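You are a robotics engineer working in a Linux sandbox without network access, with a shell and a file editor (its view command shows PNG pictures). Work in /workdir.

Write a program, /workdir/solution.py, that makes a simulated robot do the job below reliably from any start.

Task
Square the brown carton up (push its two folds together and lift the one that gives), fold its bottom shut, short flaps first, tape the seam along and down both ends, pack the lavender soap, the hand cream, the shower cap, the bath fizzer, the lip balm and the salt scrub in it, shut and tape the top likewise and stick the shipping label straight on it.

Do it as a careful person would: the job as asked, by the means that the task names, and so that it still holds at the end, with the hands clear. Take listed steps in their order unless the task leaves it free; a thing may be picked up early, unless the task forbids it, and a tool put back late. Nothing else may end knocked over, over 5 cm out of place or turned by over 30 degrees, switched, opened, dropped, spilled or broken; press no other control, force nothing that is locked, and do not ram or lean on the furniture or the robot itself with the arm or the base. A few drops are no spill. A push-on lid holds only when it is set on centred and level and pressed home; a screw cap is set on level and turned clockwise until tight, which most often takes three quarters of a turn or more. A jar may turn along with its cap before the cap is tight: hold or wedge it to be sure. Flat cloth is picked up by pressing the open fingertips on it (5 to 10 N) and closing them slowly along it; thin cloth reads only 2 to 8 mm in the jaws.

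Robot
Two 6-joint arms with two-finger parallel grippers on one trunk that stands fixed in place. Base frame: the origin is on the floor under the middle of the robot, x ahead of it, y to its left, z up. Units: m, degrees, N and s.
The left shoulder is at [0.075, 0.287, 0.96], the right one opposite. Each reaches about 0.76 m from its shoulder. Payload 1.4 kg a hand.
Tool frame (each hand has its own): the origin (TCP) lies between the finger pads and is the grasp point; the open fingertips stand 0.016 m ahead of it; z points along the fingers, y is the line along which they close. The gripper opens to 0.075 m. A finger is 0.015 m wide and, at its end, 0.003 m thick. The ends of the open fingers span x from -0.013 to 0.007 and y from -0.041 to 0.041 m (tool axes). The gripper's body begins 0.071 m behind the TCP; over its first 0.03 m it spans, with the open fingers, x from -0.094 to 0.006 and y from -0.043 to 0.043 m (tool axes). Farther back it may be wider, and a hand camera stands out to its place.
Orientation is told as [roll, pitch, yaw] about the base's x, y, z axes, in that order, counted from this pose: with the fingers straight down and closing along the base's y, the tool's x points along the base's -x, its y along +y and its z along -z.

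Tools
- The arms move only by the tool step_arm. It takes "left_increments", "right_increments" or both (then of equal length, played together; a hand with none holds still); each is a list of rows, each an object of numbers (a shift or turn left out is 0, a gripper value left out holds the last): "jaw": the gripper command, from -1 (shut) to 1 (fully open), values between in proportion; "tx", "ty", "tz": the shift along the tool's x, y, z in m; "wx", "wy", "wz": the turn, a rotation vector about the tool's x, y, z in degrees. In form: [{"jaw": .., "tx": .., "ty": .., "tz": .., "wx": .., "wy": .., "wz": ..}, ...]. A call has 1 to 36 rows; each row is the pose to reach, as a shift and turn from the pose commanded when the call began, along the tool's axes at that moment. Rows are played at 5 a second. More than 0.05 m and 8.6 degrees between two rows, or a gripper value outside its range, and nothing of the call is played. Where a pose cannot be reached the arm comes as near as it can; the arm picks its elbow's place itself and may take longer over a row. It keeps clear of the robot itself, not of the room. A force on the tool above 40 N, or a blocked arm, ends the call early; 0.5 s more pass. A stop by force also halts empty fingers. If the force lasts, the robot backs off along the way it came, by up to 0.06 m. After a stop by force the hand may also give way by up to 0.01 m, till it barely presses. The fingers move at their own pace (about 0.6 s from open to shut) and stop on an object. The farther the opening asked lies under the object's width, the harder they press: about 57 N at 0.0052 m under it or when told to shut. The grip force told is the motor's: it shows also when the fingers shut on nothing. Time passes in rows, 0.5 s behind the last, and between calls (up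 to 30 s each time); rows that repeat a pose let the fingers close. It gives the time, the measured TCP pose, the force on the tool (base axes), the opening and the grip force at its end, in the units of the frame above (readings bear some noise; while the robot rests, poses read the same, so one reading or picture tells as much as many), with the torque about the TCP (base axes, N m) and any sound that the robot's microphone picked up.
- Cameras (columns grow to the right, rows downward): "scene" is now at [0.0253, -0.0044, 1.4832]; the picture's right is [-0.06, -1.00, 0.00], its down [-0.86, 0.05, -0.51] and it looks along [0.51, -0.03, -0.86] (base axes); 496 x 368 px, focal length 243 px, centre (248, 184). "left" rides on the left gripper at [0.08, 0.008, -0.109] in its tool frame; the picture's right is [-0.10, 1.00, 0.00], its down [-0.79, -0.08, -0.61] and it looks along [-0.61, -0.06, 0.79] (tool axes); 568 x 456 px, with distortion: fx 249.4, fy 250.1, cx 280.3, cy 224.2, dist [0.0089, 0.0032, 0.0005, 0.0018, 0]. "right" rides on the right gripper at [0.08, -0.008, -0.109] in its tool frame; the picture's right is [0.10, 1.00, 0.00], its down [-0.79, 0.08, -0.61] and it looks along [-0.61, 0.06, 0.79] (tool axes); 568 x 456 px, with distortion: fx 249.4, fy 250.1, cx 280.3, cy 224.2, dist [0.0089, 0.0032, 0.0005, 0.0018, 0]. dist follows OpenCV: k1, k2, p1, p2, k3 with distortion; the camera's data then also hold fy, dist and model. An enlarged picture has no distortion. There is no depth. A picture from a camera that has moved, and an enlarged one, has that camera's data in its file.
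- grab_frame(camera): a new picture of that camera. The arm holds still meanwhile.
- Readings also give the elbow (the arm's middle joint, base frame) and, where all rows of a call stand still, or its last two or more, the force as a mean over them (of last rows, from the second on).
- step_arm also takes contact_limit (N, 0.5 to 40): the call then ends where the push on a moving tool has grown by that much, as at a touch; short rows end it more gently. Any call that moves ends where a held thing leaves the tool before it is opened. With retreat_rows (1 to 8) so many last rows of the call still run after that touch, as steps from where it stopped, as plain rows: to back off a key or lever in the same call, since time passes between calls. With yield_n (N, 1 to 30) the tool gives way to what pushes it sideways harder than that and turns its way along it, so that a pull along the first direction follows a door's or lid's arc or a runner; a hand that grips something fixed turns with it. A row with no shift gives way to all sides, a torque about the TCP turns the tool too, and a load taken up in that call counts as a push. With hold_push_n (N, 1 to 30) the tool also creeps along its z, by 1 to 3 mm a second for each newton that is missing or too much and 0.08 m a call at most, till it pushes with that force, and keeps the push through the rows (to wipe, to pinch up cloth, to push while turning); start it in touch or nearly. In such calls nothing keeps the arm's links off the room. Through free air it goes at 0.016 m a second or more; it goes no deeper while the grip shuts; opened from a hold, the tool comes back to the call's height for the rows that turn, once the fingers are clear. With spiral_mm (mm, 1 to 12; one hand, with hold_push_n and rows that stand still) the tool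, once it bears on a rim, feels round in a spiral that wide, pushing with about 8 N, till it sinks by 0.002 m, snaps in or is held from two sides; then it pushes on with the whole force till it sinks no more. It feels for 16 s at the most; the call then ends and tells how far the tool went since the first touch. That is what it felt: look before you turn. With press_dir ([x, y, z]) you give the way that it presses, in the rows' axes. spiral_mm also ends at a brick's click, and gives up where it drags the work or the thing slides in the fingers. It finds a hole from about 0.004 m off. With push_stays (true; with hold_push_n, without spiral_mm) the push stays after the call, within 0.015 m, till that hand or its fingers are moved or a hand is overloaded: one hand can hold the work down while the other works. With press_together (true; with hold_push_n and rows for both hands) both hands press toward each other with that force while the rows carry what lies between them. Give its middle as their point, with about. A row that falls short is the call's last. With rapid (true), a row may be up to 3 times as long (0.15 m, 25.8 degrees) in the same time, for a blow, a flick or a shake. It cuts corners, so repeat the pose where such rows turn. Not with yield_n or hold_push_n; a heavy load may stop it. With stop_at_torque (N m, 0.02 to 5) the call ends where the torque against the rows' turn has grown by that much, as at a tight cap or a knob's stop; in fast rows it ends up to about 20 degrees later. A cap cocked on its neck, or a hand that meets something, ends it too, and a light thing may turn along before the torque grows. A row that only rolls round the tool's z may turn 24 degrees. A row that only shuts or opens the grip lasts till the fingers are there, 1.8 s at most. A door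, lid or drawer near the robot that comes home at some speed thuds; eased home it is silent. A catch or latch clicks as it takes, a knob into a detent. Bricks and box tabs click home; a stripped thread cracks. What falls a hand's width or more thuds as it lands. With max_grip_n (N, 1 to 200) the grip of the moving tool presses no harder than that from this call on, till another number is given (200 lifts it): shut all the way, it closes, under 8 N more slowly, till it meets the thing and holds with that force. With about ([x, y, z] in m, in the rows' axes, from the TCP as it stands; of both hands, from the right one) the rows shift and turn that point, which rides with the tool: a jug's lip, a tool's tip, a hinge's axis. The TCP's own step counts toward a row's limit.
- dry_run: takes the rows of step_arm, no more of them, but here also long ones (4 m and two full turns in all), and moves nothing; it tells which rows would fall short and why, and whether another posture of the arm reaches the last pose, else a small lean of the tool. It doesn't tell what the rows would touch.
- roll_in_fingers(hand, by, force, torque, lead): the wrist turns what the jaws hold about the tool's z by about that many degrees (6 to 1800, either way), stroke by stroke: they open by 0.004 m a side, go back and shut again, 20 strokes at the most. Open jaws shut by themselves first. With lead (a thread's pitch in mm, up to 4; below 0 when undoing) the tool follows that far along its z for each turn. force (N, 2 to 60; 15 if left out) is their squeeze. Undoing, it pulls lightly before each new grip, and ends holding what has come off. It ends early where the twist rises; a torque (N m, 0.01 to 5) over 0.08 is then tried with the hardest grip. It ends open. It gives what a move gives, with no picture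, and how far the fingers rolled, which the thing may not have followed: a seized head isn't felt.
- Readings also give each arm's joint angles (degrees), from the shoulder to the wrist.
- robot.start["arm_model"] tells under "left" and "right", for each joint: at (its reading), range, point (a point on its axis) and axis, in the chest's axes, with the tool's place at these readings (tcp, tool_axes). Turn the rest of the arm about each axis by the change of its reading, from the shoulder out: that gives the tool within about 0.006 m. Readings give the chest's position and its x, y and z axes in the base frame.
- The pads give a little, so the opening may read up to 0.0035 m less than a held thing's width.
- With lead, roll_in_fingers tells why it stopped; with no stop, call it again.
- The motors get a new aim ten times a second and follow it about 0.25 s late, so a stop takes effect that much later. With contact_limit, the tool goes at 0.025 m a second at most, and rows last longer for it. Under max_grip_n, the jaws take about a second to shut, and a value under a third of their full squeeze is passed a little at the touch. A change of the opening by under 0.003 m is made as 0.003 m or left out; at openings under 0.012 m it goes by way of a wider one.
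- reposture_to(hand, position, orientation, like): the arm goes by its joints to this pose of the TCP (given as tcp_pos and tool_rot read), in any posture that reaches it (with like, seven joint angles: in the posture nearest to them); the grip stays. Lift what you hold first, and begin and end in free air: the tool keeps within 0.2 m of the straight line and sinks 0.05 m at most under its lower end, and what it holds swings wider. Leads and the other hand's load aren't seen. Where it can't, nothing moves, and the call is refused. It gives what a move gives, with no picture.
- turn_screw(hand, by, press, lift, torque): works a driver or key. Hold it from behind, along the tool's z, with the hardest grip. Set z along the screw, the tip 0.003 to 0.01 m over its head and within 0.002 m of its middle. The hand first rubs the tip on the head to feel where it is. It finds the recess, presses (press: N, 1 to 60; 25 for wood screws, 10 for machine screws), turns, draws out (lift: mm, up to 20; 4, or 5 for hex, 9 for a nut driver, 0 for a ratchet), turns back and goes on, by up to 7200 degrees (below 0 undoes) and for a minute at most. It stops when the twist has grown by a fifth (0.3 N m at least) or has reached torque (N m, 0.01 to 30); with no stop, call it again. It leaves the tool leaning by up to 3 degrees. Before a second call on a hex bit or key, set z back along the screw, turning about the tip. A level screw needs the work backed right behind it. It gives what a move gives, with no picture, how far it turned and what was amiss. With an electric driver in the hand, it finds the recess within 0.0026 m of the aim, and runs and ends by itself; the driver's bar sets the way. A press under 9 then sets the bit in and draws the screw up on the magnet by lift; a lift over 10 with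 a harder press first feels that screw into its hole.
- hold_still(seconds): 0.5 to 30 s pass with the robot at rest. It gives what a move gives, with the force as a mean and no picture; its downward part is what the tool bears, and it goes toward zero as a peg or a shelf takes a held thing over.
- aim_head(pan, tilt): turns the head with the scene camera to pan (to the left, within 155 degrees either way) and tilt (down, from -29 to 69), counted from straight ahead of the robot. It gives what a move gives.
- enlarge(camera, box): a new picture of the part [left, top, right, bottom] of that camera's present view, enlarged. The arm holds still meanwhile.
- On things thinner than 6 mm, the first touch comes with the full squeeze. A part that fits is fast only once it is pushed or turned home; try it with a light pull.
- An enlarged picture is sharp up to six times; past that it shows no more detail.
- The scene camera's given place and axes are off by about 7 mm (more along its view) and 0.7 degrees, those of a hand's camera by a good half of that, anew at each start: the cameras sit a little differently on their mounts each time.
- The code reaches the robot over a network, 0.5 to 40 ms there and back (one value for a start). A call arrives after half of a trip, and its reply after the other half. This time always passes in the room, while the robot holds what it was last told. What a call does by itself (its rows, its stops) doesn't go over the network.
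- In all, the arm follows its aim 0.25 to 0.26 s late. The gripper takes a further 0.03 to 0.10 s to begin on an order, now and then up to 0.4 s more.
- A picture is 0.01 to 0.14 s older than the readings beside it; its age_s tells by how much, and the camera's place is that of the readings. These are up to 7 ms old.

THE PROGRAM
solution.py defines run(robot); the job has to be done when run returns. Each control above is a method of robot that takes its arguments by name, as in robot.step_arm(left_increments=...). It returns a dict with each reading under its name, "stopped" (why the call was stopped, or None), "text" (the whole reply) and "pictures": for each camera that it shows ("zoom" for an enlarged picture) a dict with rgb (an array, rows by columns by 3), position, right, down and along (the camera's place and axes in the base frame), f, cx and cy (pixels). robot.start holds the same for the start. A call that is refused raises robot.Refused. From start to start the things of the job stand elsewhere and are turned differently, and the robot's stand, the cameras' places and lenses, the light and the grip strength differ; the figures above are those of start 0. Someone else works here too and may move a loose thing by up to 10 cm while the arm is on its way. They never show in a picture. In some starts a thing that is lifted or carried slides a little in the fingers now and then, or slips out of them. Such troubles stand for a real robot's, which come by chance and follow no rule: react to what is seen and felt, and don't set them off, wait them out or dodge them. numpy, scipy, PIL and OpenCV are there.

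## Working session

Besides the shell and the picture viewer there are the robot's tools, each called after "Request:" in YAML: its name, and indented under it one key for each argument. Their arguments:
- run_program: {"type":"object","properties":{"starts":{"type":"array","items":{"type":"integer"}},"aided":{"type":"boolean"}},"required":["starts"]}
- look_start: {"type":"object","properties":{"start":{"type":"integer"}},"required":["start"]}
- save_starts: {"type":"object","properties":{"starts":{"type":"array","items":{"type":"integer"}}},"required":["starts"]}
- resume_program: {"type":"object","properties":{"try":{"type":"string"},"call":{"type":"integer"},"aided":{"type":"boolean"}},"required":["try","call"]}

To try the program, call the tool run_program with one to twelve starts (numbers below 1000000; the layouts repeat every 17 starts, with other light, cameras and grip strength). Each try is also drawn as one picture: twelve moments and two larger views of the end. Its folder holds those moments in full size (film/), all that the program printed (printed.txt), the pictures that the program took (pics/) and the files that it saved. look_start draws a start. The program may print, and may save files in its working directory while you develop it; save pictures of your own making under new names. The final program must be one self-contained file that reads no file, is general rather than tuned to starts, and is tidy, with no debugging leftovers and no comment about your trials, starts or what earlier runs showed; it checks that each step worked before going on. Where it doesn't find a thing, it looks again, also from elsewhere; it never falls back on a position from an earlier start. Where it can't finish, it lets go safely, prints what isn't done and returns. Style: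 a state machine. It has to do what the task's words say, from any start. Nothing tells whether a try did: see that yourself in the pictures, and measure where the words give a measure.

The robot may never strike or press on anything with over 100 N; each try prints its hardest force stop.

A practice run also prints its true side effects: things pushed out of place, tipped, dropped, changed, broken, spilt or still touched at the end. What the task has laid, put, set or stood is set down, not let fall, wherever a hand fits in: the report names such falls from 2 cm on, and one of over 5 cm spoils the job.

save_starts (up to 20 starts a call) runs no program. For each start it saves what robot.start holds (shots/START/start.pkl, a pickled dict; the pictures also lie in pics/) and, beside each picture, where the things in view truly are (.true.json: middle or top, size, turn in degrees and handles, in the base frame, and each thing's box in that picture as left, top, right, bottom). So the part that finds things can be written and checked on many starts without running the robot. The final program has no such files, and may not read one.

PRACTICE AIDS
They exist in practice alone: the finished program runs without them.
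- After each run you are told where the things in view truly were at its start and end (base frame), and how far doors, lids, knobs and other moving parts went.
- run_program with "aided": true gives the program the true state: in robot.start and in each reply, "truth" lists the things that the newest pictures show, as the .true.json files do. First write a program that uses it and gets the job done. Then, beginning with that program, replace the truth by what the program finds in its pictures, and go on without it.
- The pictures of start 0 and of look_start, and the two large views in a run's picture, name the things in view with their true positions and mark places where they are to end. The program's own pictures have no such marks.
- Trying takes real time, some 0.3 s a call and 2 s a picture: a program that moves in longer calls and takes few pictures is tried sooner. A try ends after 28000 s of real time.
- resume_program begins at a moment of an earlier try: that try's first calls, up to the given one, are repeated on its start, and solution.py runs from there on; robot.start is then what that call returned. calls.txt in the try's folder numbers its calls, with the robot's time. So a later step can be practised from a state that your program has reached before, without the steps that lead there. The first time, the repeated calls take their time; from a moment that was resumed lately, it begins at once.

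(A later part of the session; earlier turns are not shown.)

Request:
run_program:
  starts: [15,0,6,2]
  aided: true

```text
start 15: the program ran to its end; ended at 744 s after 548 calls; force stops 0; side effects: lavender soap was let fall 2 cm into its place; picture: runs/076_start15/film.png
truly, at the start (base frame, m): brown carton middle [0.29, 0.23, 0.742], turned -90.0 degrees; lavender soap middle [0.244, -0.321, 0.758], turned 18.0 degrees; brown carton inside top [0.245, 0.23, 0.818], turned -90.0 degrees; hand cream middle [0.236, -0.235, 0.759], turned 12.0 degrees; shower cap middle [0.195, -0.158, 0.757], turned 18.0 degrees; bath fizzer middle [0.306, -0.128, 0.762], turned 12.0 degrees; lip balm middle [0.336, -0.208, 0.754], turned 15.0 degrees; salt scrub middle [0.344, -0.291, 0.762], turned 15.0 degrees; shipping label middle [0.489, 0.355, 0.815], turned -90.0 degrees; brown carton left wall middle [0.29, 0.265, 0.748], turned to 2.0 degrees (shut 90.0, open 0.0); brown carton left top flap middle [0.375, 0.265, 0.748], turned to 0.0 degrees (shut 90.0, open 0.0); brown carton front top flap middle [0.379, 0.23, 0.742], turned to 0.0 degrees (shut 90.0, open 0.0); brown carton left bottom flap middle [0.205, 0.265, 0.748], turned to 0.0 degrees (shut 90.0, open 0.0); brown carton right wall middle [0.29, 0.045, 0.744], turned to 2.0 degrees (shut 90.0, open 0.0); brown carton right top flap middle [0.375, 0.045, 0.744], turned to -0.0 degrees (shut 90.0, open 0.0); brown carton front bottom flap middle [0.201, 0.23, 0.742], turned to 0.0 degrees (shut 90.0, open 0.0)
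truly, at the end (base frame, m): brown carton middle [0.288, 0.122, 0.792], turned 18.0 degrees; lavender soap middle [0.324, 0.023, 0.761], turned 21.0 degrees; brown carton inside top [0.311, 0.049, 0.748], turned 18.0 degrees; hand cream middle [0.328, 0.091, 0.762], turned 17.0 degrees; shower cap middle [0.195, -0.158, 0.757], turned 18.0 degrees; bath fizzer middle [0.306, -0.128, 0.762], turned 12.0 degrees; lip balm middle [0.336, -0.208, 0.754], turned 15.0 degrees; salt scrub middle [0.344, -0.291, 0.762], turned 15.0 degrees; shipping label middle [0.489, 0.355, 0.815], turned -90.0 degrees; red tape gun middle [0.316, 0.542, 0.769], turned -47.0 degrees
truly, parts that move: brown carton left wall turns from 90 (shut) to 0 (open) degrees: 2 at the start, 2 to 135 on the way, 88.3 at the end; brown carton left top flap turns from 90 (shut) to 0 (open) degrees: 0 at the start, -0.6 to 0.7 on the way, -0.6 at the end; brown carton front top flap turns from 90 (shut) to 0 (open) degrees: 0 at the start, 0 to 3.1 on the way, 0.6 at the end; brown carton left bottom flap turns from 90 (shut) to 0 (open) degrees: 0 at the start, -0.3 to 126.5 on the way, 89.9 at the end; brown carton right wall turns from 90 (shut) to 0 (open) degrees: 2 at the start, 2 to 135 on the way, 88.3 at the end; brown carton right top flap turns from 90 (shut) to 0 (open) degrees: -0 at the start, -20.1 to 0.4 on the way, -3.9 at the end; brown carton front bottom flap turns from 90 (shut) to 0 (open) degrees: 0 at the start, -1.7 to 90.3 on the way, 90.2 at the end; brown carton back wall turns from 90 (shut) to 0 (open) degrees: 178 at the start, 45 to 178 on the way, 91.7 at the end
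solution.py:672: RuntimeWarning: Mean of empty slice.
  width = max(1.2, blur * self.f[0] / np.linalg.norm(P.reshape(-1, 3)[::17].mean(0) - self.eye))
  ret = um.true_divide(
Trouble with packing: stopped in row 2 (right hand): the arm was blocked (arm near the robot's body); the commanded pose is now the measured one
Trouble with packing: an arm is in the way of the other
Not done: packing, and all that comes after it.

start 0: the program ran to its end; ended at 886 s after 640 calls; force stops 0; side effects: pc scrub was dropped, not set down; salt scrub was let fall 8 cm into its place; picture: runs/076_start0/film.png
truly, at the start (base frame, m): lavender soap middle [0.606, -0.259, 0.758], turned 125.0 degrees; brown carton inside top [0.436, 0.133, 0.818], turned -69.0 degrees; hand cream middle [0.526, -0.292, 0.759], turned 119.0 degrees; shower cap middle [0.464, -0.354, 0.757], turned 125.0 degrees; bath fizzer middle [0.403, -0.256, 0.762], turned 119.0 degrees; lip balm middle [0.471, -0.204, 0.754], turned 122.0 degrees; salt scrub middle [0.547, -0.172, 0.762], turned 122.0 degrees; brown carton left bottom flap middle [0.386, 0.151, 0.748], turned to 0.0 degrees (shut 90.0, open 0.0); brown carton front bottom flap middle [0.395, 0.117, 0.742], turned to 0.0 degrees (shut 90.0, open 0.0); brown carton back bottom flap middle [0.449, -0.023, 0.751], turned to 0.0 degrees (shut 90.0, open 0.0); brown carton left wall middle [0.465, 0.182, 0.748], turned to 2.0 degrees (shut 90.0, open 0.0); brown carton right bottom flap middle [0.465, -0.054, 0.744], turned to -0.0 degrees (shut 90.0, open 0.0); brown carton back wall middle [0.532, 0.01, 0.751], turned to 178.0 degrees (shut 90.0, open 0.0); brown carton right wall middle [0.545, -0.023, 0.744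], turned to 2.0 degrees (shut 90.0, open 0.0); brown carton left top flap middle [0.545, 0.213, 0.748], turned to 0.0 degrees (shut 90.0, open 0.0); gift tray middle [0.507, -0.262, 0.745], turned 122.0 degrees
truly, at the end (base frame, m): brown carton middle [0.348, 0.042, 0.792], turned 27.0 degrees; lavender soap middle [0.396, -0.054, 0.76], turned -155.0 degrees; brown carton inside top [0.383, -0.026, 0.748], turned 27.0 degrees; hand cream middle [0.395, 0.017, 0.762], turned -154.0 degrees; shower cap middle [0.467, -0.019, 0.76], turned -152.0 degrees; bath fizzer middle [0.333, -0.09, 0.765], turned 117.0 degrees; lip balm middle [0.408, -0.043, 0.783], turned 119.0 degrees; salt scrub middle [0.597, -0.188, 0.771], turned -38.0 degrees; shipping label middle [0.653, 0.327, 0.815], turned -89.0 degrees
truly, parts that move: brown carton left bottom flap turns from 90 (shut) to 0 (open) degrees: 0 at the start, 0 to 131.3 on the way, 89.9 at the end; brown carton front bottom flap turns from 90 (shut) to 0 (open) degrees: 0 at the start, -1.6 to 90.3 on the way, 90.2 at the end; brown carton back bottom flap turns from 90 (shut) to 0 (open) degrees: 0 at the start, -34.2 to 90.3 on the way, 90.2 at the end; brown carton left wall turns from 90 (shut) to 0 (open) degrees: 2 at the start, 2 to 135 on the way, 88.2 at the end; brown carton right bottom flap turns from 90 (shut) to 0 (open) degrees: -0 at the start, -0 to 126.8 on the way, 89.9 at the end; brown carton back wall turns from 90 (shut) to 0 (open) degrees: 178 at the start, 45 to 178 on the way, 91.8 at the end; brown carton right wall turns from 90 (shut) to 0 (open) degrees: 2 at the start, 2 to 135 on the way, 88.2 at the end; brown carton left top flap turns from 90 (shut) to 0 (open) degrees: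 0 at the start, -1.6 to 0 on the way, -1.5 at the end
Trouble with packing: something has slipped from the right hand
Trouble while starting afresh: the salt scrub is not to be found
Trouble while starting afresh: the salt scrub is not to be found
Trouble with packing: the salt scrub is not seen where it should be
Trouble while starting afresh: the salt scrub is not to be found
Trouble while starting afresh: the salt scrub is not to be found
Not done: packing, and all that comes after it.

start 6: the program ran to its end; ended at 1349 s after 1003 calls; force stops 0; side effects: none; picture: runs/076_start6/film.png
truly, at the start (base frame, m): lavender soap middle [0.429, -0.475, 0.758], turned 25.0 degrees; brown carton inside top [0.407, 0.117, 0.818], turned -112.0 degrees; hand cream middle [0.411, -0.39, 0.759], turned 19.0 degrees; shower cap middle [0.36, -0.319, 0.757], turned 25.0 degrees; bath fizzer middle [0.466, -0.276, 0.762], turned 19.0 degrees; lip balm middle [0.506, -0.351, 0.754], turned 22.0 degrees; salt scrub middle [0.525, -0.432, 0.762], turned 22.0 degrees; shipping label middle [0.64, 0.229, 0.815], turned -69.0 degrees; brown carton back bottom flap middle [0.31, -0.006, 0.751], turned to 0.0 degrees (shut 90.0, open 0.0); brown carton right bottom flap middle [0.3, -0.04, 0.744], turned to -0.0 degrees (shut 90.0, open 0.0); brown carton front bottom flap middle [0.366, 0.133, 0.742], turned to 0.0 degrees (shut 90.0, open 0.0); brown carton left bottom flap middle [0.383, 0.164, 0.748], turned to 0.0 degrees (shut 90.0, open 0.0); brown carton back wall middle [0.392, -0.039, 0.751], turned to 178.0 degrees (shut 90.0, open 0.0); brown carton right wall middle [0.379, -0.072, 0.744], turned to 2.0 degrees (shut 90.0, open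 0.0); gift tray middle [0.443, -0.377, 0.745], turned 22.0 degrees; brown carton left wall middle [0.462, 0.133, 0.748], turned to 2.0 degrees (shut 90.0, open 0.0)
truly, at the end (base frame, m): brown carton middle [0.352, 0.068, 0.792], turned 37.0 degrees; hand cream middle [0.4, -0.113, 0.755], turned 37.0 degrees; shipping label middle [0.383, 0.036, 0.845], turned -53.0 degrees
truly, parts that move: brown carton back bottom flap turns from 90 (shut) to 0 (open) degrees: 0 at the start, -31.7 to 90.3 on the way, 90 at the end; brown carton right bottom flap turns from 90 (shut) to 0 (open) degrees: -0 at the start, -0 to 128.2 on the way, 89.7 at the end; brown carton front bottom flap turns from 90 (shut) to 0 (open) degrees: 0 at the start, -1.4 to 90.3 on the way, 90 at the end; brown carton left bottom flap turns from 90 (shut) to 0 (open) degrees: 0 at the start, 0 to 132.7 on the way, 89.7 at the end; brown carton back wall turns from 90 (shut) to 0 (open) degrees: 178 at the start, 45 to 178 on the way, 91 at the end; brown carton right wall turns from 90 (shut) to 0 (open) degrees: 2 at the start, 2 to 135 on the way, 89 at the end; brown carton left wall turns from 90 (shut) to 0 (open) degrees: 2 at the start, 2 to 135 on the way, 89 at the end; brown carton right top flap turns from 90 (shut) to 0 (open) degrees: -0 at the start, -29.2 to 131.1 on the way, 89.9 at the end
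Trouble with laying the tape gun ready: something has slipped from the left hand
Trouble with packing: something has slipped from the right hand
Trouble with taping the seam: the tape does not hold the seam shut
The job is done.

start 2: the program ran to its end; ended at 769 s after 582 calls; force stops 0; side effects: lavender soap was let fall 5 cm into its place; picture: runs/076_start2/film.png
truly, at the start (base frame, m): lavender soap middle [0.496, -0.318, 0.758], turned 63.0 degrees; brown carton inside top [0.405, 0.276, 0.818], turned -112.0 degrees; hand cream middle [0.43, -0.262, 0.759], turned 57.0 degrees; shower cap middle [0.347, -0.237, 0.757], turned 63.0 degrees; bath fizzer middle [0.405, -0.138, 0.762], turned 57.0 degrees; lip balm middle [0.482, -0.173, 0.754], turned 60.0 degrees; salt scrub middle [0.546, -0.226, 0.762], turned 60.0 degrees; shipping label middle [0.593, 0.422, 0.815], turned -98.0 degrees; brown carton back bottom flap middle [0.308, 0.154, 0.751], turned to 0.0 degrees (shut 90.0, open 0.0); brown carton front bottom flap middle [0.364, 0.293, 0.742], turned to 0.0 degrees (shut 90.0, open 0.0); brown carton back wall middle [0.391, 0.121, 0.751], turned to 178.0 degrees (shut 90.0, open 0.0); brown carton left bottom flap middle [0.381, 0.324, 0.748], turned to 0.0 degrees (shut 90.0, open 0.0); brown carton left wall middle [0.46, 0.292, 0.748], turned to 2.0 degrees (shut 90.0, open 0.0); brown carton right wall middle [0.377, 0.088, 0.744], turned to 2.0 degrees (shut 90.0, open 0.0); brown carton back top flap middle [0.473, 0.087, 0.751], turned to 0.0 degrees (shut 90.0, open 0.0); brown carton front top flap middle [0.529, 0.226, 0.742], turned to 0.0 degrees (shut 90.0, open 0.0)
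truly, at the end (base frame, m): brown carton middle [0.295, 0.098, 0.792], turned 30.0 degrees; lavender soap middle [0.492, -0.23, 0.781], turned 62.0 degrees; brown carton inside top [0.333, 0.031, 0.748], turned 30.0 degrees; hand cream middle [0.428, -0.261, 0.759], turned 60.0 degrees; shower cap middle [0.347, -0.237, 0.757], turned 63.0 degrees; bath fizzer middle [0.405, -0.138, 0.762], turned 57.0 degrees; lip balm middle [0.482, -0.173, 0.754], turned 60.0 degrees; salt scrub middle [0.546, -0.226, 0.762], turned 60.0 degrees; shipping label middle [0.593, 0.422, 0.815], turned -98.0 degrees; red tape gun middle [0.385, 0.611, 0.769], turned -48.0 degrees
truly, parts that move: brown carton back bottom flap turns from 90 (shut) to 0 (open) degrees: 0 at the start, -16.6 to 90.3 on the way, 90.2 at the end; brown carton front bottom flap turns from 90 (shut) to 0 (open) degrees: 0 at the start, -1.7 to 90.3 on the way, 90.2 at the end; brown carton back wall turns from 90 (shut) to 0 (open) degrees: 178 at the start, 45 to 178 on the way, 91.9 at the end; brown carton left bottom flap turns from 90 (shut) to 0 (open) degrees: 0 at the start, -0.2 to 129.4 on the way, 89.9 at the end; brown carton left wall turns from 90 (shut) to 0 (open) degrees: 2 at the start, 2 to 135 on the way, 88.1 at the end; brown carton right wall turns from 90 (shut) to 0 (open) degrees: 2 at the start, 2 to 135 on the way, 88.1 at the end; brown carton back top flap turns from 90 (shut) to 0 (open) degrees: 0 at the start, -1.5 to 0.5 on the way, 0.4 at the end; brown carton front top flap turns from 90 (shut) to 0 (open) degrees: 0 at the start, -0.5 to 3.3 on the way, -0.4 at the end
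Trouble with taping the seam: the roller is caught
Trouble with packing: something has slipped from the right hand
Trouble with packing: something has slipped from the right hand
Not done: packing, and all that comes after it.
```

```bash
cd /workdir && ls runs/076_start15 && wc -l runs/076_start*/log.txt && cat src/m_pack.py
```

```text
cal.pkl
calls.txt
film
film.png
fits.pkl
log.txt
pics
printed.txt
slips.pkl
solution.py
states.pkl
   388 runs/076_start0/log.txt
   339 runs/076_start15/log.txt
   368 runs/076_start2/log.txt
   595 runs/076_start6/log.txt
  1690 total
# ----------------------------------------------------------------- packing

PAD = V(0, 0, 0.008)


def packing_place(g):
    """Where the right hand can best reach into the upright carton."""
    near, O = V(0.37, 0, 30), pose()
    body = Solid((-0.115, -0.08, 0), (0.115, 0.08, 0.075), step=0.025).points
    tools = [('right', [tip([0.02, -0.028, z], leaning(-10, pitch))], hand_balls(0)) for z, pitch in ((0.06, 5), (0.06, 5), (0.15, 12))]
    tools += [('left', [tip([0.11, 0.02, RIM + FLAP + 0.02], leaning(-30))], hand_balls(0))]

    def cost(rows):
        return crowding(g, g.carton, flat(*rows.T), body, tools, 0.025, 0.03) + (((rows - near) / (0.2, 0.2, 50)) ** 2).sum(1)

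    return flat(*cheapest(cost, near, (0.035, 0.035, 10))[0])


def way_in(g, P, good):
    """Tool poses from over the upright carton to a little above the pose P inside it."""
    S = g.carton.frame
    walls = [block(S @ flat(0, 0, 90 * k, 0), (HALF[k % 2], -0.09 - 0.03 * (k % 2), 0), (HALF[k % 2] + 0.02, 0.09 + 0.03 * (k % 2), RIM + FLAP)) for k in range(4)]
    low = 0.042 - good.slot[2] / 2
    ups, shares = np.linspace(RIM + FLAP + 0.012 - good.slot[2], low + 0.012, 4), (1, 0.6, 0.2, 0)
    keys = [(more, back) for more in range(0, 41, 5) for back in (-0.02, 0, 0.02, 0.04)]
    options = [[shifted(about(P, P[:3, 3], S[:3, 1], -more * s), S[:3, :3] @ V(-back * s, -good.slot[1] / 2, up)) for up, s in zip(ups, shares)]
               for more, back in keys]
    hand = np.r_[hand_balls(good.size[1]), g.load['right'].balls]
    best = choose(g, 'right', options, [walls], hand=hand, cost=V(*[more / 200 + abs(back) for more, back in keys]))
    log('   way', keys[best], ik('right', np.array(options[best] + [P]))[1].round())  # dev
    return options[best] + [shifted(P, low * Z)]


def good_grasp(good, way, lean, pitch):
    return pose(spin(2, way) @ V(good.ahead, 0, good.size[2] / 2 - 0.01), spin(2, way) @ leaning(lean, pitch)) @ pose(-PAD)


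def pick(g, good, pitches):
    """The right hand takes a good with one of the pitches, which come with their costs; gives the one."""
    keys = [(360 * k / good.ways, lean, pitch) for k in range(good.ways) for lean in (-16, -8, 0, 8, 16) for pitch in pitches]
    grasps, opening = [good_grasp(good, *key) for key in keys], min(0.075, good.size[1] + 0.022)
    options = [[shifted(good.frame @ T, Z * up) for up in (0, 0.03, 0.06)] for T in grasps]
    best = choose(g, 'right', options, width=opening, cost=V(*[(lean / 25) ** 2 + pitches[pitch] for _, lean, pitch in keys]), but=good)
    log(good.name, keys[best])  # dev
    g.travel('right', options[best][-1], width=opening)
    g.confirm(good, 'right', 0.02)
    T, held = good.frame @ grasps[best], inv(good_grasp(good, 0, 0, keys[best][2]))
    g.follow({'right': shifted(T, 0.028 * Z)}, v=0.08)
    g.follow({'right': T}, v=0.06)
    g.settle('right', near=0.002)
    g.grip('right', 0, rows=7, force=12)
    g.show('grip', ['right'], F=good.frame)  # dev
    if abs(g.width('right') - good.size[1]) > 0.008:
        raise Trouble(f'the {good.name} is not between the fingers')
    g.take('right', good, Load(np.c_[at(held, good.corners), np.full(8, 0.005)], 0.06), T)
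    g.move({'right': shifted(T, 0.06 * Z)}, v=0.08)
    return keys[best][2]


def set_aside(g, good, pitch):
    """Sets a good that could only be taken awkwardly down on the table, where the hand has room for a better grip."""
    near, middle = V(0.42, -0.25, 0), pose(good.size[2] / 2 * Z)
    tools = [('right', [middle @ good_grasp(good, 0, 0, p)], hand_balls(0.07, tips=False)) for p in (pitch, good.pitch)]

    def cost(rows):
        return crowding(g, good, flat(*rows.T), at(middle, good.corners), tools, 0.025) + (((rows - near) / (0.2, 0.2, 90)) ** 2).sum(1)

    good.x, good.awkward = cheapest(cost, near, (0.06, 0.06, 25))[0], {}
    log('   aside', brief(good.x), cost(good.x[None]))  # dev
    g.load['right'].home = flat(*good.x) @ tools[0][1][0]
    g.put_back('right')


def pack(g, good):
    """The right hand takes a good and sets it down in the carton."""
    pitch = pick(g, good, good.handy | good.awkward)
    if pitch not in good.handy:
        return set_aside(g, good, pitch)
    held = inv(good_grasp(good, 0, 0, pitch))
    g.look(g.carton)
    S, R = g.carton.frame, leaning(10 * np.sign(good.slot[1]), good.pitch)
    spot = good.slot + Z * FLOOR - R @ held[:3, 3]
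    spot[2] = good.slot[2] + FLOOR - (at(held, good.corners) @ R.T)[:, 2].min()
    P = S @ pose(spot, R)
    way = way_in(g, P, good)
    g.travel('right', way[0])
    g.confirm(g.carton)
    g.follow({'right': way[:-1]}, v=0.1)
    g.follow({'right': way[-1]}, v=0.06)
    g.settle('right')
    g.show('over', ['right'], F=S)  # dev
    g.move({'right': shifted(P, 0.016 * Z)}, v=0.05)
    g.touch('right', -0.015 * Z, 4, 0.005)
    g.show('down', ['right'], F=S); g.snap(at(S, Z * .1))  # dev
    g.load['right'] = EMPTY
    g.goods.remove(good)
    g.grip('right', good.size[1] + 0.007)
    g.move({'right': [shifted(g.aim['right'], 0.025 * Z)] + way[:0:-1]}, v=0.08)
    g.move({'right': way[0]})
```

```bash
cd /workdir && cat src/c_arms.py
```

```text
# -------------------------------------------------------------------- arms

class Load:
    """What a hand holds, in its tool frame: balls that stand for it, its mass and middle, and the point that does the work."""

    def __init__(self, balls=np.zeros((0, 4)), mass=0.0, middle=TIP, point=TIP):
        self.balls, self.mass, self.middle, self.point = balls, mass, middle, point
        self.thing, self.width, self.home = None, 0.0, None     # the thing, the jaws' opening on it, the tool's pose to set it down


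EMPTY = Load()


class Arms:
    """The two arms, addressed by where the tools truly are.

    The joints are soft, so each command is the aim plus a bias that is learnt from the readings
    as the arm goes, plus the lead that it takes to push with a wanted force."""

    def __init__(self, robot):
        self.robot, self.last, self.heard = robot, robot.start, ''
        self.bias = {h: np.zeros(6) for h in HANDS}
        self.push = {h: np.zeros(3) for h in HANDS}
        self.drag = {h: np.zeros(3) for h in HANDS}
        self.load = dict.fromkeys(HANDS, EMPTY)
        self.sent, self.adrift = {h: self.read(h) for h in HANDS}, set()
        self.aim = {h: self.tcp(h) for h in HANDS}

    def boxes(self, *but):
        """What there is to keep clear of."""
        return []

    def lose(self, h):
        """Notes that what a hand held has slipped from it."""
        self.load[h] = EMPTY

    def correct(self, h, shift, zero):
        self.sent[h] = shifted(self.sent[h], shift)
        SHIFT[h] += shift
        ZERO[h] += zero
        self.relax(h)

    def call(self, name, **args):
        reply = getattr(self.robot, name)(**args)
        if 'left_tcp_pos' in reply:
            self.last = reply
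        self.heard += ''.join(line for line in reply['text'].splitlines() if line.startswith('heard'))
        return reply

    def read(self, h):
        return pose(self.last[h + '_tcp_pos'] + SHIFT[h], rpy(self.last[h + '_tool_rot']))

    def width(self, h):
        return self.last[h + '_width']

    def strain(self, h):
        """The torques with which the motors press toward their command."""
        return SERVO * (ik(h, self.sent[h])[0] - ik(h, self.read(h))[0])

    def joints(self, h):
        q = ik(h, self.read(h))[0]
        return q + ZERO[h] + FLEX * (weight(h, q) - self.strain(h))

    def tcp(self, h):
        return fk(h, self.joints(h))

    def force(self, h):
        """The force with which the tool pushes on its work."""
        return -np.array(self.last[h + '_force']) - 9.81 * self.load[h].mass * Z

    def body(self, h, loaded=True):
        P, r = balls(h, self.joints(h), np.r_[hand_balls(self.width(h)), (self.load[h] if loaded else EMPTY).balls])
        return P[0], r

    def command(self, h, T):
        q, load = ik(h, T)[0], self.load[h]
        torque = jacobian(h, q, at(T, load.point))[:3].T @ (self.push[h] + self.drag[h]) + 9.81 * load.mass * jacobian(h, q, at(T, load.middle))[2]
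        lead = torque * (1 / SERVO + FLEX)
        return fk(h, q - ZERO[h] - FLEX * weight(h, q) + self.bias[h] + lead)

    def move(self, paths, v=0.2, w=40, rest=0, width=None, **options):
        """Takes each hand through its list of poses, together."""
        paths = {h: P if isinstance(P, list) else [P] for h, P in paths.items()}
        rows = {h: [(self.sent[h], self.aim[h])] for h in paths}
        for k in range(max(map(len, paths.values()))):
            goal = {h: P[min(k, len(P) - 1)] for h, P in paths.items()}
            ends = {h: (rows[h][-1], (self.command(h, T), T)) for h, T in goal.items()}
            n = max(1, int(np.ceil(max(max(gap(a[0], b[0]) * 5 / (v, w)) for a, b in ends.values()) - 0.01)))
            for h, (a, b) in ends.items():
                rows[h] += [(blend(a[0], b[0], i / n), blend(a[1], b[1], i / n)) for i in range(1, n + 1)]
        rows = {h: R[1:] + R[-1:] * rest for h, R in rows.items()}
        for k in range(0, max(map(len, rows.values())), 36):
            self.send({h: R[k:k + 36] for h, R in rows.items()}, width or {}, options)

    def send(self, rows, width, options):
        args = {}
        for h, R in rows.items():
            steps = [inv(self.sent[h]) @ T for T, _ in R]
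            values = [map(float, (*D[:3, 3], *np.degrees(rotvec(D[:3, :3])))) for D in steps]
            jaw = {'jaw': float(np.clip(width[h] / 0.0375 - 1, -1, 1))} if h in width else {}
            args[h + '_increments'] = [dict(zip(('tx', 'ty', 'tz', 'wx', 'wy', 'wz'), row), **jaw) for row in values]
        reply = self.call('step_arm', **args, **options)
        for h, R in rows.items():
            self.sent[h], self.aim[h] = R[-1]
            short = h + ' hand out of reach' in reply['text']
            if reply['stopped'] or short:
                self.adrift.add(h)
            if reply['stopped'] or (short and any(gap(self.sent[h], self.read(h)) > (0.005, 2))):
                self.sent[h] = self.read(h)
                self.relax(h)
        for h, load in self.load.items():
            if self.width(h) < load.width - 0.008 or load is not EMPTY and f'({h} hand): the held thing left' in reply['text']:
                self.lose(h)
                raise Trouble(f'something has slipped from the {h} hand')
        if reply['stopped']:
            raise Trouble(reply['stopped'])
        if 'would meet' in reply['text']:
            raise Trouble('an arm is in the way of the other')

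    def anchor(self, h):
        """After a move that fell short the robot's command is known only roughly; in free air it can be set outright."""
        angles = Rotation.from_matrix(self.sent[h][:3, :3] @ DOWN.T).as_euler('xyz', degrees=True)
        with suppress(self.robot.Refused):
            self.call('reposture_to', hand=h, position=(self.sent[h][:3, 3] - SHIFT[h]).tolist(), orientation=angles.tolist(),
                      like=list(self.last[h + '_joint angles']))
            self.adrift.remove(h)

    def error(self, h):
        return at(self.aim[h], self.load[h].point) - at(self.tcp(h), self.load[h].point)

    def learn(self, h, most, gain=0.7):
        """Adds to the bias what the tool is off its aim, or off its force along a wanted push; most (N) bounds it."""
        T, wanted = self.tcp(h), np.linalg.norm(self.push[h])
        J = jacobian(h, self.joints(h), at(T, self.load[h].point))
        error = np.r_[self.error(h), rotvec(self.aim[h][:3, :3] @ T[:3, :3].T)]
        n = self.push[h] / max(wanted, 1e-9)
        error[:3] -= n * (n @ error[:3])
        step = np.degrees(np.linalg.lstsq(J, error, rcond=0.01)[0]) + J[:3].T @ n * (wanted - n @ self.force(h)) / SERVO
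        bound = (V(2, 2, 2, 0.3, 0.3, 0.2) + most * V(0.45, 0.45, 0.4, 0.24, 0.17, 0.08)) / SERVO + (wanted > 0) * V(2, 2, 2, 0, 0, 0)
        self.bias[h] = np.clip(self.bias[h] + gain * step, -bound, bound)

    def follow(self, paths, hold=(), most=12, v=0.08, w=30, **options):
        """Like move, but pose by pose, learning the bias on the way; the hands in hold keep their place."""
        paths = {h: P if isinstance(P, list) else [P] for h, P in paths.items()}
        for k in range(max(map(len, paths.values()))):
            goal = {h: self.aim[h] for h in hold} | {h: P[min(k, len(P) - 1)] for h, P in paths.items()}
            self.move(goal, v, w, **options)
            for h in goal:
                self.learn(h, most)

    def settle(self, *hands, near=0.0012, most=6):
        for _ in range(4):
            if all(np.linalg.norm(self.error(h)) < near for h in hands):
                return
            for h in hands:
                self.learn(h, most)
            self.move({h: self.aim[h] for h in hands})

    def forget(self, h):
        self.bias[h], self.push[h], self.drag[h] = np.zeros(6), np.zeros(3), np.zeros(3)

    def relax(self, *hands):
        """Stops pushing: the tools are to stay where they are."""
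        for h in hands:
            self.aim[h] = self.tcp(h)
            self.forget(h)

    def grip(self, h, width, rows=4, force=200):
        self.move({h: self.aim[h]}, rest=rows - 1, width={h: width}, max_grip_n=force)

    def touch(self, h, way, force, step=0.004):
        """Goes along a way step by step, till the tool meets something."""
        start, before, n = self.aim[h], self.force(h), int(np.ceil(np.linalg.norm(way) / step))
        for k in range(1, n + 1):
            self.move({h: shifted(start, way * k / n)}, v=0.04)
            if unit(way) @ (self.force(h) - before) > force:
                return

    def travel(self, h, goal, blocks=(), width=None):
        """Takes a hand through free air to a pose, round the boxes and the other arm."""
        q, room = ik(h, goal)
        if room < 0:
            raise Trouble(f'a pose is out of reach of the {h} arm')
        hand = np.r_[hand_balls(max(self.width(h), width or 0)), self.load[h].balls]
        P, r = self.body(OTHER[h])
        way = route(h, ik(h, self.aim[h])[0], q, hand, FIXED + self.boxes() + list(blocks), (P, r + 0.015))
        self.swing({h: way}, width=None if width is None else {h: width})
        if h in self.adrift:
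            self.anchor(h)

    def swing(self, ways, **options):
        """Takes arms by their joints through lists of postures, together."""
        paths, shares = {h: [] for h in ways}, np.linspace(0, 1, 11)
        for k in range(1, min(map(len, ways.values()))):
            fine = [[fk(h, Q[k - 1] + (Q[k] - Q[k - 1]) * s) for s in shares] for h, Q in ways.items()]
            n = max(1, int(np.ceil(10 * max(max(gap(A, B) * 5 / (0.21, 38)) for F in fine for A, B in zip(F, F[1:])))))
            for h, Q in ways.items():
                paths[h] += [fk(h, Q[k - 1] + (Q[k] - Q[k - 1]) * i / n) for i in range(1, n + 1)]
        for h in ways:
            self.forget(h)
        self.move(paths, v=0.245, w=42.5, **options)


PARK = {h: pose([0.1, 0.62 * s, 1.0], rpy([0, 0, 60 * s])) for h, s in SIDE.items()}
ASIDE = {h: pose([0.3, 0.33 * s, 1.0], DOWN) for h, s in SIDE.items()}
```

```bash
cd /workdir && grep -n "state\|STATE\|^==" runs/076_start15/log.txt | head -50; echo; tail -75 runs/076_start15/log.txt | cut -c1-230
```

```text
1:== calibrate call 2 t 1 cpu 1
5:== survey call 45 t 62 cpu 8
32:== lay_out call 72 t 83 cpu 28
42:== lay_out call 87 t 118 cpu 34
52:== lay_out call 102 t 136 cpu 41
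54:== square call 102 t 136 cpu 41
79:== overbend call 139 t 175 cpu 44
88:== stand call 161 t 202 cpu 45
98:== ready_gun call 179 t 226 cpu 48
103:== near_flap call 192 t 244 cpu 50
123:== far_flap call 227 t 292 cpu 60
143:== right_flap call 260 t 333 cpu 71
155:== left_flap call 287 t 378 cpu 77
164:== tape call 310 t 408 cpu 83
233:== tip_over call 396 t 533 cpu 89
264:== set_upright call 436 t 601 cpu 99
274:== pack call 454 t 624 cpu 101
286:== pack call 477 t 654 cpu 105
292:== pack call 491 t 675 cpu 106
305:== pack call 516 t 708 cpu 114
323:== pack call 533 t 723 cpu 120

   choose stand_up left 84 room 23 clear 60 apart 60
   stand (-0.02, 10, 42, 1)
      [438] see carton: 421 47 1 89 90 90 90 90 r0.63 n145 
[443] pinched l [328  65 998] e[ 5 -2  4] 3d F[0 1 1] w4
      [444] snap 
[448] stood l [415  97 911] e[-2  2  2] 0d F[ -3   1 -11] w2
      [449] snap 312 49 18 90 0 1 nan 1
   choose off_flap left 6 room 17 clear 60 apart 60
      [454] see carton: 312 48 18 90 -6 2 3 -0 r0.62 n482 (229) (65) | true 312 49 18 90 -4 1 nan 1
== pack call 454 t 624 cpu 101
   choose pick right 24 room 40 clear 16 apart 60
lavender soap (0.0, 0, -6)
      [456] see lavender soap: 241 -321 17 r0.85 n92 | true 244 -321 18
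[459] grip r [22 -1 -5] e[ 1 -1 -1] 0d F[1 0 0] w48
      [461] see carton: 312 48 18 90 -6 2 4 -0 r0.62 n483 | true 312 49 18 90 -4 1 nan 1
   choose way_in right 13 room 16 clear 7 apart 60
   way (15, 0) [16. 18. 18. 19. 26.]
      [463] see carton: 312 48 18 90 -2 2 3 -0 r0.64 n337 | true 312 49 18 90 -4 1 1 1
[469] over r [ 18 -27  79] e[1 1 0] 1d F[ 0 -1  2] w48
[473] down r [ 19 -26  45] e[1 1 6] 1d F[-1  0 -1] w48
      [474] snap 312 49 18 90 nan nan nan 1
== pack call 477 t 654 cpu 105
   choose pick right 39 room 39 clear 10 apart 60
hand cream (0.0, 0, -12)
      [479] see hand cream: 234 -235 12 r0.85 n111 | true 236 -235 12
[484] grip r [ 6  1 -3] e[0 1 0] 0d F[0 1 0] w31
   aside 455 -224 -30 [0.1814]
== pack call 491 t 675 cpu 106
   choose pick right 16 room 46 clear 36 apart 60
hand cream (0.0, 0, 18)
      [493] see hand cream: 454 -223 -30 r0.86 n101 | true 456 -224 -30
[497] grip r [11 -2 -4] e[ 0 -2 -2] 1d F[-1 -1 -1] w31
      [499] see carton: 313 49 18 90 -5 1 0 -0 r0.54 n481 | true 311 49 18 90 -4 1 nan 1
      [500] see carton: 311 49 18 90 -6 2 2 -0 r0.56 n958 | true 311 49 18 90 -4 1 nan 1
   choose way_in right 9 room 30 clear -0 apart 60
   way (10, 0) [30. 33. 34. 37. 37.]
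      [502] see carton: 311 49 18 90 -5 4 1 -0 r0.62 n371 | true 311 49 18 90 -4 1 -1 1
[508] over r [35 34 64] e[0 0 0] 0d F[2 2 0] w31
[512] down r [36 35 27] e[1 1 3] 0d F[  0  -1 -10] w31
      [513] snap 311 49 18 90 nan 1 nan nan
== pack call 516 t 708 cpu 114
   choose pick right 42 room 28 clear 4 apart 60
shower cap (0.0, 0, -30)
      [518] see shower cap: 192 -158 17 r0.77 n64 | true 195 -158 18
   call 519 | stopped in row 2 (right hand): the arm was blocked (arm near the robot's body); the commanded pose is now the measured one
TROUBLE pack stopped in row 2 (right hand): the arm was blocked (arm near the robot's body); the commanded pose is now the measured one
[519]  l [299 329 982] e[-1 -1 -2] 0d F[0 0 0] w35 | r [ 179 -166  813] e[0 0 0] 0d F[ 0 -1  0] w67
   choose back_off right 3 room 17 clear 21 apart 60
      [524] see label feeder: 487 353 -0 r0.82 n203 | true 489 355 0
      [525] see carton: 312 48 18 90 -6 4 1 -0 r0.56 n507 | true 311 49 18 90 nan nan nan nan
      [526] see tray: 268 -229 15 r0.82 n104 
      [527] see leaflet: 616 153 0 r0.74 n232 
      [528] see salt scrub: 343 -293 0 r0.76 n66 | true 344 -291 15
      [529] see shower cap: 193 -161 19 r0.94 n48 | true 195 -158 18
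      [530] see bath fizzer: 305 -130 12 r0.90 n88 | true 306 -128 12
      [531] see lip balm: 334 -211 0 r0.64 n58 | true 336 -208 15
      [532] see lip balm: 334 -211 0 r0.64 n116 | true 336 -208 15
      [533] see tape gun: 347 523 -48 r0.80 n264 | true 347 522 -47
== pack call 533 t 723 cpu 120
   choose pick right 42 room 28 clear 4 apart 60
shower cap (0.0, 0, -30)
   call 534 | right hand out of reach, approached as far as the arm can: row 18 (row 18: the arm would meet the robot's body; short by 0.004 m and 1.0 degrees)
TROUBLE pack an arm is in the way of the other
[534]  l [ 99 622 982] e[-1  2 -2] 0d F[0 1 1] w35 | r [ 182 -168  815] e[ 4 -2  2] 0d F[ 0 -1 -1] w67
   choose back_off right 3 room 16 clear 23 apart 60
      [539] see label feeder: 487 353 -0 r0.82 n203 | true 489 355 0
      [540] see carton: 312 49 18 90 -5 4 1 -0 r0.57 n484 | true 311 49 18 90 nan nan nan nan
      [541] see tray: 268 -229 15 r0.80 n104 
      [542] see leaflet: 616 153 0 r0.73 n232 
      [543] see salt scrub: 343 -293 0 r0.77 n66 | true 344 -291 15
      [544] see shower cap: 193 -161 18 r0.92 n48 | true 195 -158 18
      [545] see bath fizzer: 305 -130 11 r0.90 n88 | true 306 -128 12
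      [546] see lip balm: 332 -209 0 r0.64 n58 | true 336 -208 15
      [547] see lip balm: 334 -211 0 r0.63 n116 | true 336 -208 15
      [548] see tape gun: 346 522 -48 r0.80 n264 | true 347 522 -47
```

View /workdir/runs/076_start15/film.png

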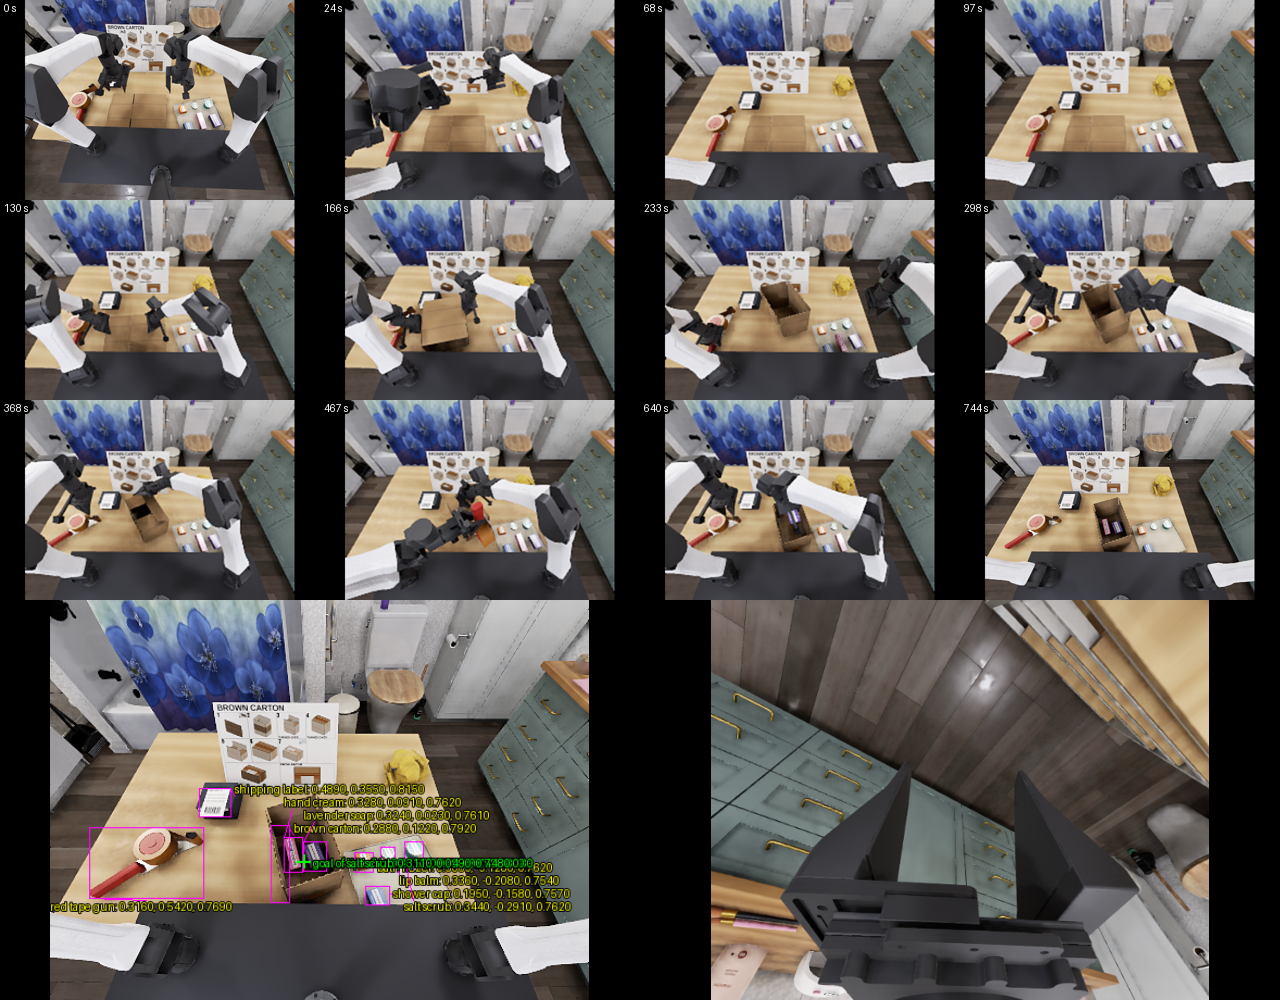

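```bash
cd /workdir && grep -n "^==" runs/076_start0/log.txt | tail -12; awk '/^== pack/{p=1} p' runs/076_start0/log.txt | cut -c1-200 | head -110
```

```text
135:== right_flap call 266 t 324 cpu 53
147:== left_flap call 294 t 370 cpu 59
156:== tape call 313 t 397 cpu 64
224:== tip_over call 401 t 522 cpu 71
254:== set_upright call 440 t 588 cpu 79
264:== pack call 459 t 613 cpu 82
276:== pack call 484 t 646 cpu 85
288:== pack call 507 t 676 cpu 90
300:== pack call 529 t 705 cpu 94
312:== pack call 551 t 733 cpu 97
325:== pack call 574 t 761 cpu 102
359:== pack call 610 t 827 cpu 122
== pack call 459 t 613 cpu 82
   choose pick right 40 room 14 clear 17 apart 60
lavender soap (0.0, 8, 26)
      [461] see lavender soap: 602 -257 -54 r0.70 n92 | true 606 -259 125
[467] grip r [25  0 -4] e[-1 -1 -1] 0d F[-2 -3 -1] w50
      [469] see carton: 385 -24 28 90 -6 1 1 -0 r0.68 n447 | true 383 -26 27 90 -6 1 nan 0
   choose way_in right 10 room 23 clear 5 apart 60
   way (10, 0.02) [24. 24. 23. 24. 29.]
      [471] see carton: 386 -24 28 90 -6 1 1 1 r0.67 n338 | true 383 -26 27 90 -6 1 -0 0
[476] over r [ 20 -29  67] e[1 0 0] 0d F[0 0 0] w50
[480] down r [ 18 -29  26] e[-1  1  0] 1d F[-1 -1 -1] w49
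      [481] snap 383 -26 27 90 nan nan nan 0
== pack call 484 t 646 cpu 85
   choose pick right 30 room 26 clear 26 apart 60
hand cream (0.0, 0, 18)
      [486] see hand cream: 523 -290 -61 r0.79 n95 | true 526 -292 119
[489] grip r [11  1 -4] e[ 0  1 -1] 0d F[ 0  0 -3] w32
      [491] see carton: 386 -25 28 90 -6 1 2 0 r0.66 n449 | true 383 -26 27 90 nan 1 nan 0
   choose way_in right 9 room 30 clear -0 apart 60
   way (10, 0) [30. 32. 33. 35. 37.]
      [493] see carton: 387 -25 28 90 -5 0 0 0 r0.66 n353 | true 383 -26 27 90 -6 1 -0 0
[499] over r [36 34 64] e[ 0 -1 -1] 0d F[ 0  0 -1] w31
[503] down r [36 35 25] e[0 0 1] 0d F[ 1  0 -8] w31
      [504] snap 383 -26 27 90 nan 1 nan nan
== pack call 507 t 676 cpu 90
   choose pick right 36 room 52 clear 16 apart 60
shower cap (0.0, 0, 38)
      [509] see shower cap: 460 -352 -55 r0.78 n79 | true 464 -354 125
[512] grip r [-6  1 -3] e[1 1 1] 1d F[ 1 -1 -2] w44
      [514] see carton: 386 -25 28 90 -5 1 1 0 r0.64 n449 | true 383 -26 27 90 nan 1 -0 0
   choose way_in right 1 room 34 clear 2 apart 60
   way (0, 0) [34. 41. 47. 51. 55.]
      [516] see carton: 387 -25 28 90 -5 1 0 0 r0.63 n378 | true 383 -26 27 90 -6 1 -0 0
[521] over r [ 65 -28  63] e[0 0 0] 1d F[ 0 -2 -2] w44
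[525] down r [ 64 -31  23] e[ 0 -2  1] 0d F[ 1  0 -1] w44
      [526] snap 383 -26 27 90 -6 nan nan 0
== pack call 529 t 705 cpu 94
   choose pick right 22 room 33 clear 32 apart 60
bath fizzer (0.0, 0, -5)
      [531] see bath fizzer: 400 -257 29 r0.90 n72 | true 403 -256 119
[534] grip r [ 0  0 -1] e[ 1  0 -1] 0d F[-1  0  0] w42
      [536] see carton: 387 -25 28 90 -6 0 0 1 r0.61 n449 | true 383 -26 27 90 nan nan -0 0
   choose way_in right 16 room 23 clear 9 apart 60
   way (20, -0.02) [23. 23. 23. 27. 38.]
      [538] see carton: 386 -25 28 90 -5 0 0 -2 r0.64 n277 | true 383 -26 27 90 -6 1 -0 0
[544] over r [-75 -30  71] e[0 0 0] 0d F[2 0 1] w42
[547] down r [-78 -29  40] e[-2  1  5] 1d F[ 1 -2 -5] w42
      [548] snap 383 -26 27 90 nan nan -1 0
== pack call 551 t 733 cpu 97
   choose pick right 146 room 29 clear 17 apart 60
lip balm (30.0, 0, 5)
      [553] see lip balm: 466 -206 0 r0.66 n56 | true 471 -204 122
      [554] see lip balm: 465 -202 0 r0.58 n104 | true 471 -204 122
[557] grip r [ 1  1 -9] e[ 0  1 -1] 0d F[0 0 0] w39
      [559] see carton: 386 -24 28 90 -6 1 -0 -0 r0.64 n441 | true 383 -26 27 90 nan nan -2 0
   choose way_in right 9 room 17 clear 8 apart 60
   way (10, 0) [17. 18. 18. 20. 24.]
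      [561] see carton: 386 -24 28 90 -5 1 -1 0 r0.63 n350 | true 383 -26 27 90 -6 1 -2 0
[566] over r [  9 -27  70] e[1 0 1] 0d F[-2 -1  0] w39
[570] down r [  9 -26  43] e[0 1 1] 0d F[ 0  1 -2] w39
      [571] snap 383 -26 27 90 nan nan nan 0
== pack call 574 t 761 cpu 102
   choose pick right 932 room 24 clear 26 apart 60
salt scrub (270.0, 8, -5)
      [576] see salt scrub: 545 -169 0 r0.76 n63 | true 547 -172 122
[579] grip r [ 3  1 -1] e[ 2  0 -1] 0d F[ 3  0 -1] w48
      [581] see carton: 387 -25 28 90 -5 1 -1 0 r0.66 n443 | true 383 -26 27 90 -6 nan nan 0
   choose way_in right 17 room 30 clear 13 apart 60
   way (20, 0) [31. 31. 30. 33. 37.]
   call 582 | stopped in row 7 (right hand): the held thing left the tool; the commanded pose is now the measured one
TROUBLE pack something has slipped from the right hand
[582]  l [302 328 983] e[ 2 -2 -1] 0d F[1 0 0] w35 | r [ 499 -118  936] e[0 0 0] 0d F[0 0 0] w28
      [586] see label feeder: 649 325 0 r0.84 n205 | true 653 327 1
      [587] see carton: 385 -24 27 90 -6 2 -0 -1 r0.67 n445 | true 383 -26 27 90 nan nan nan nan
      [588] see tray: 504 -258 -57 r0.74 n130 
      [589] see leaflet: 815 92 -8 r0.85 n240 
      [590] see tape gun: 523 496 -54 r0.83 n275 
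      [591] see salt scrub: 582 -183 -40 r0.45 n100 (19) (30) | true 597 -188 -38
      [592] see salt scrub: 582 -183 -36 r0.46 n101 | true 597 -188 -38
   choose look_from right 860 room 39 clear 60 apart 60
      [595] see salt scrub: 582 -184 142 r0.45 n151 (34) (45) | true 597 -188 -38
      [596] see salt scrub: 584 -185 144 r0.47 n152 | true 597 -188 -38
   choose look_from right 2057 room 38 clear 46 apart 60
      [599] see salt scrub: 585 -191 -135 r0.40 n247 (55) (61) | true 597 -188 -38
      [600] see salt scrub: 486 -113 10 r0.09 n144 | true 597 -188 -38
TROUBLE recover review the salt scrub is not to be found
      [601] see salt scrub: 582 -183 141 r0.45 n100 (21) (30) | true 597 -188 -38
      [602] see salt scrub: 582 -183 144 r0.47 n101 | true 597 -188 -38
   choose look_from right 860 room 39 clear 60 apart 60
      [605] see salt scrub: 582 -183 141 r0.47 n152 (35) (48) | true 597 -188 -38
      [606] see salt scrub: 583 -185 144 r0.49 n150 | true 597 -188 -38
   choose look_from right 2057 room 38 clear 46 apart 60
      [609] see salt scrub: 584 -191 45 r0.40 n247 (56) (61) | true 597 -188 -38
      [610] see salt scrub: 482 -111 10 r0.09 n141 | true 597 -188 -38
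TROUBLE recover review the salt scrub is not to be found
== pack call 610 t 827 cpu 122
   choose pick right 910 room 21 clear 13 apart 60
salt scrub (270.0, -8, -21)
      [612] see salt scrub: 515 -120 11 r0.23 n69 (-5) (5) | true 597 -188 -38
      [613] see salt scrub: 599 -196 124 r0.61 n21 (9) (10) | true 597 -188 -38
TROUBLE pack the salt scrub is not seen where it should be
[613]  l [101 619 981] e[ 1 -1 -3] 0d F[-1  1  0] w35 | r [ 493 -117  823] e[-4 -2  1] 0d F[-1  0  0] w70
      [616] see label feeder: 649 325 0 r0.85 n205 | true 653 327 1
      [617] see carton: 386 -24 28 90 -5 2 -1 -1 r0.67 n441 | true 383 -26 27 90 nan nan nan nan
      [618] see tray: 504 -258 -57 r0.76 n130 
      [619] see leaflet: 815 92 -8 r0.85 n240 
      [620] see tape gun: 523 496 -54 r0.84 n275 
      [621] see salt scrub: 582 -183 -40 r0.44 n100 (20) (29) | true 597 -188 -38
      [622] see salt scrub: 582 -183 -38 r0.46 n101 | true 597 -188 -38
   choose look_from right 860 room 39 clear 60 apart 60
```

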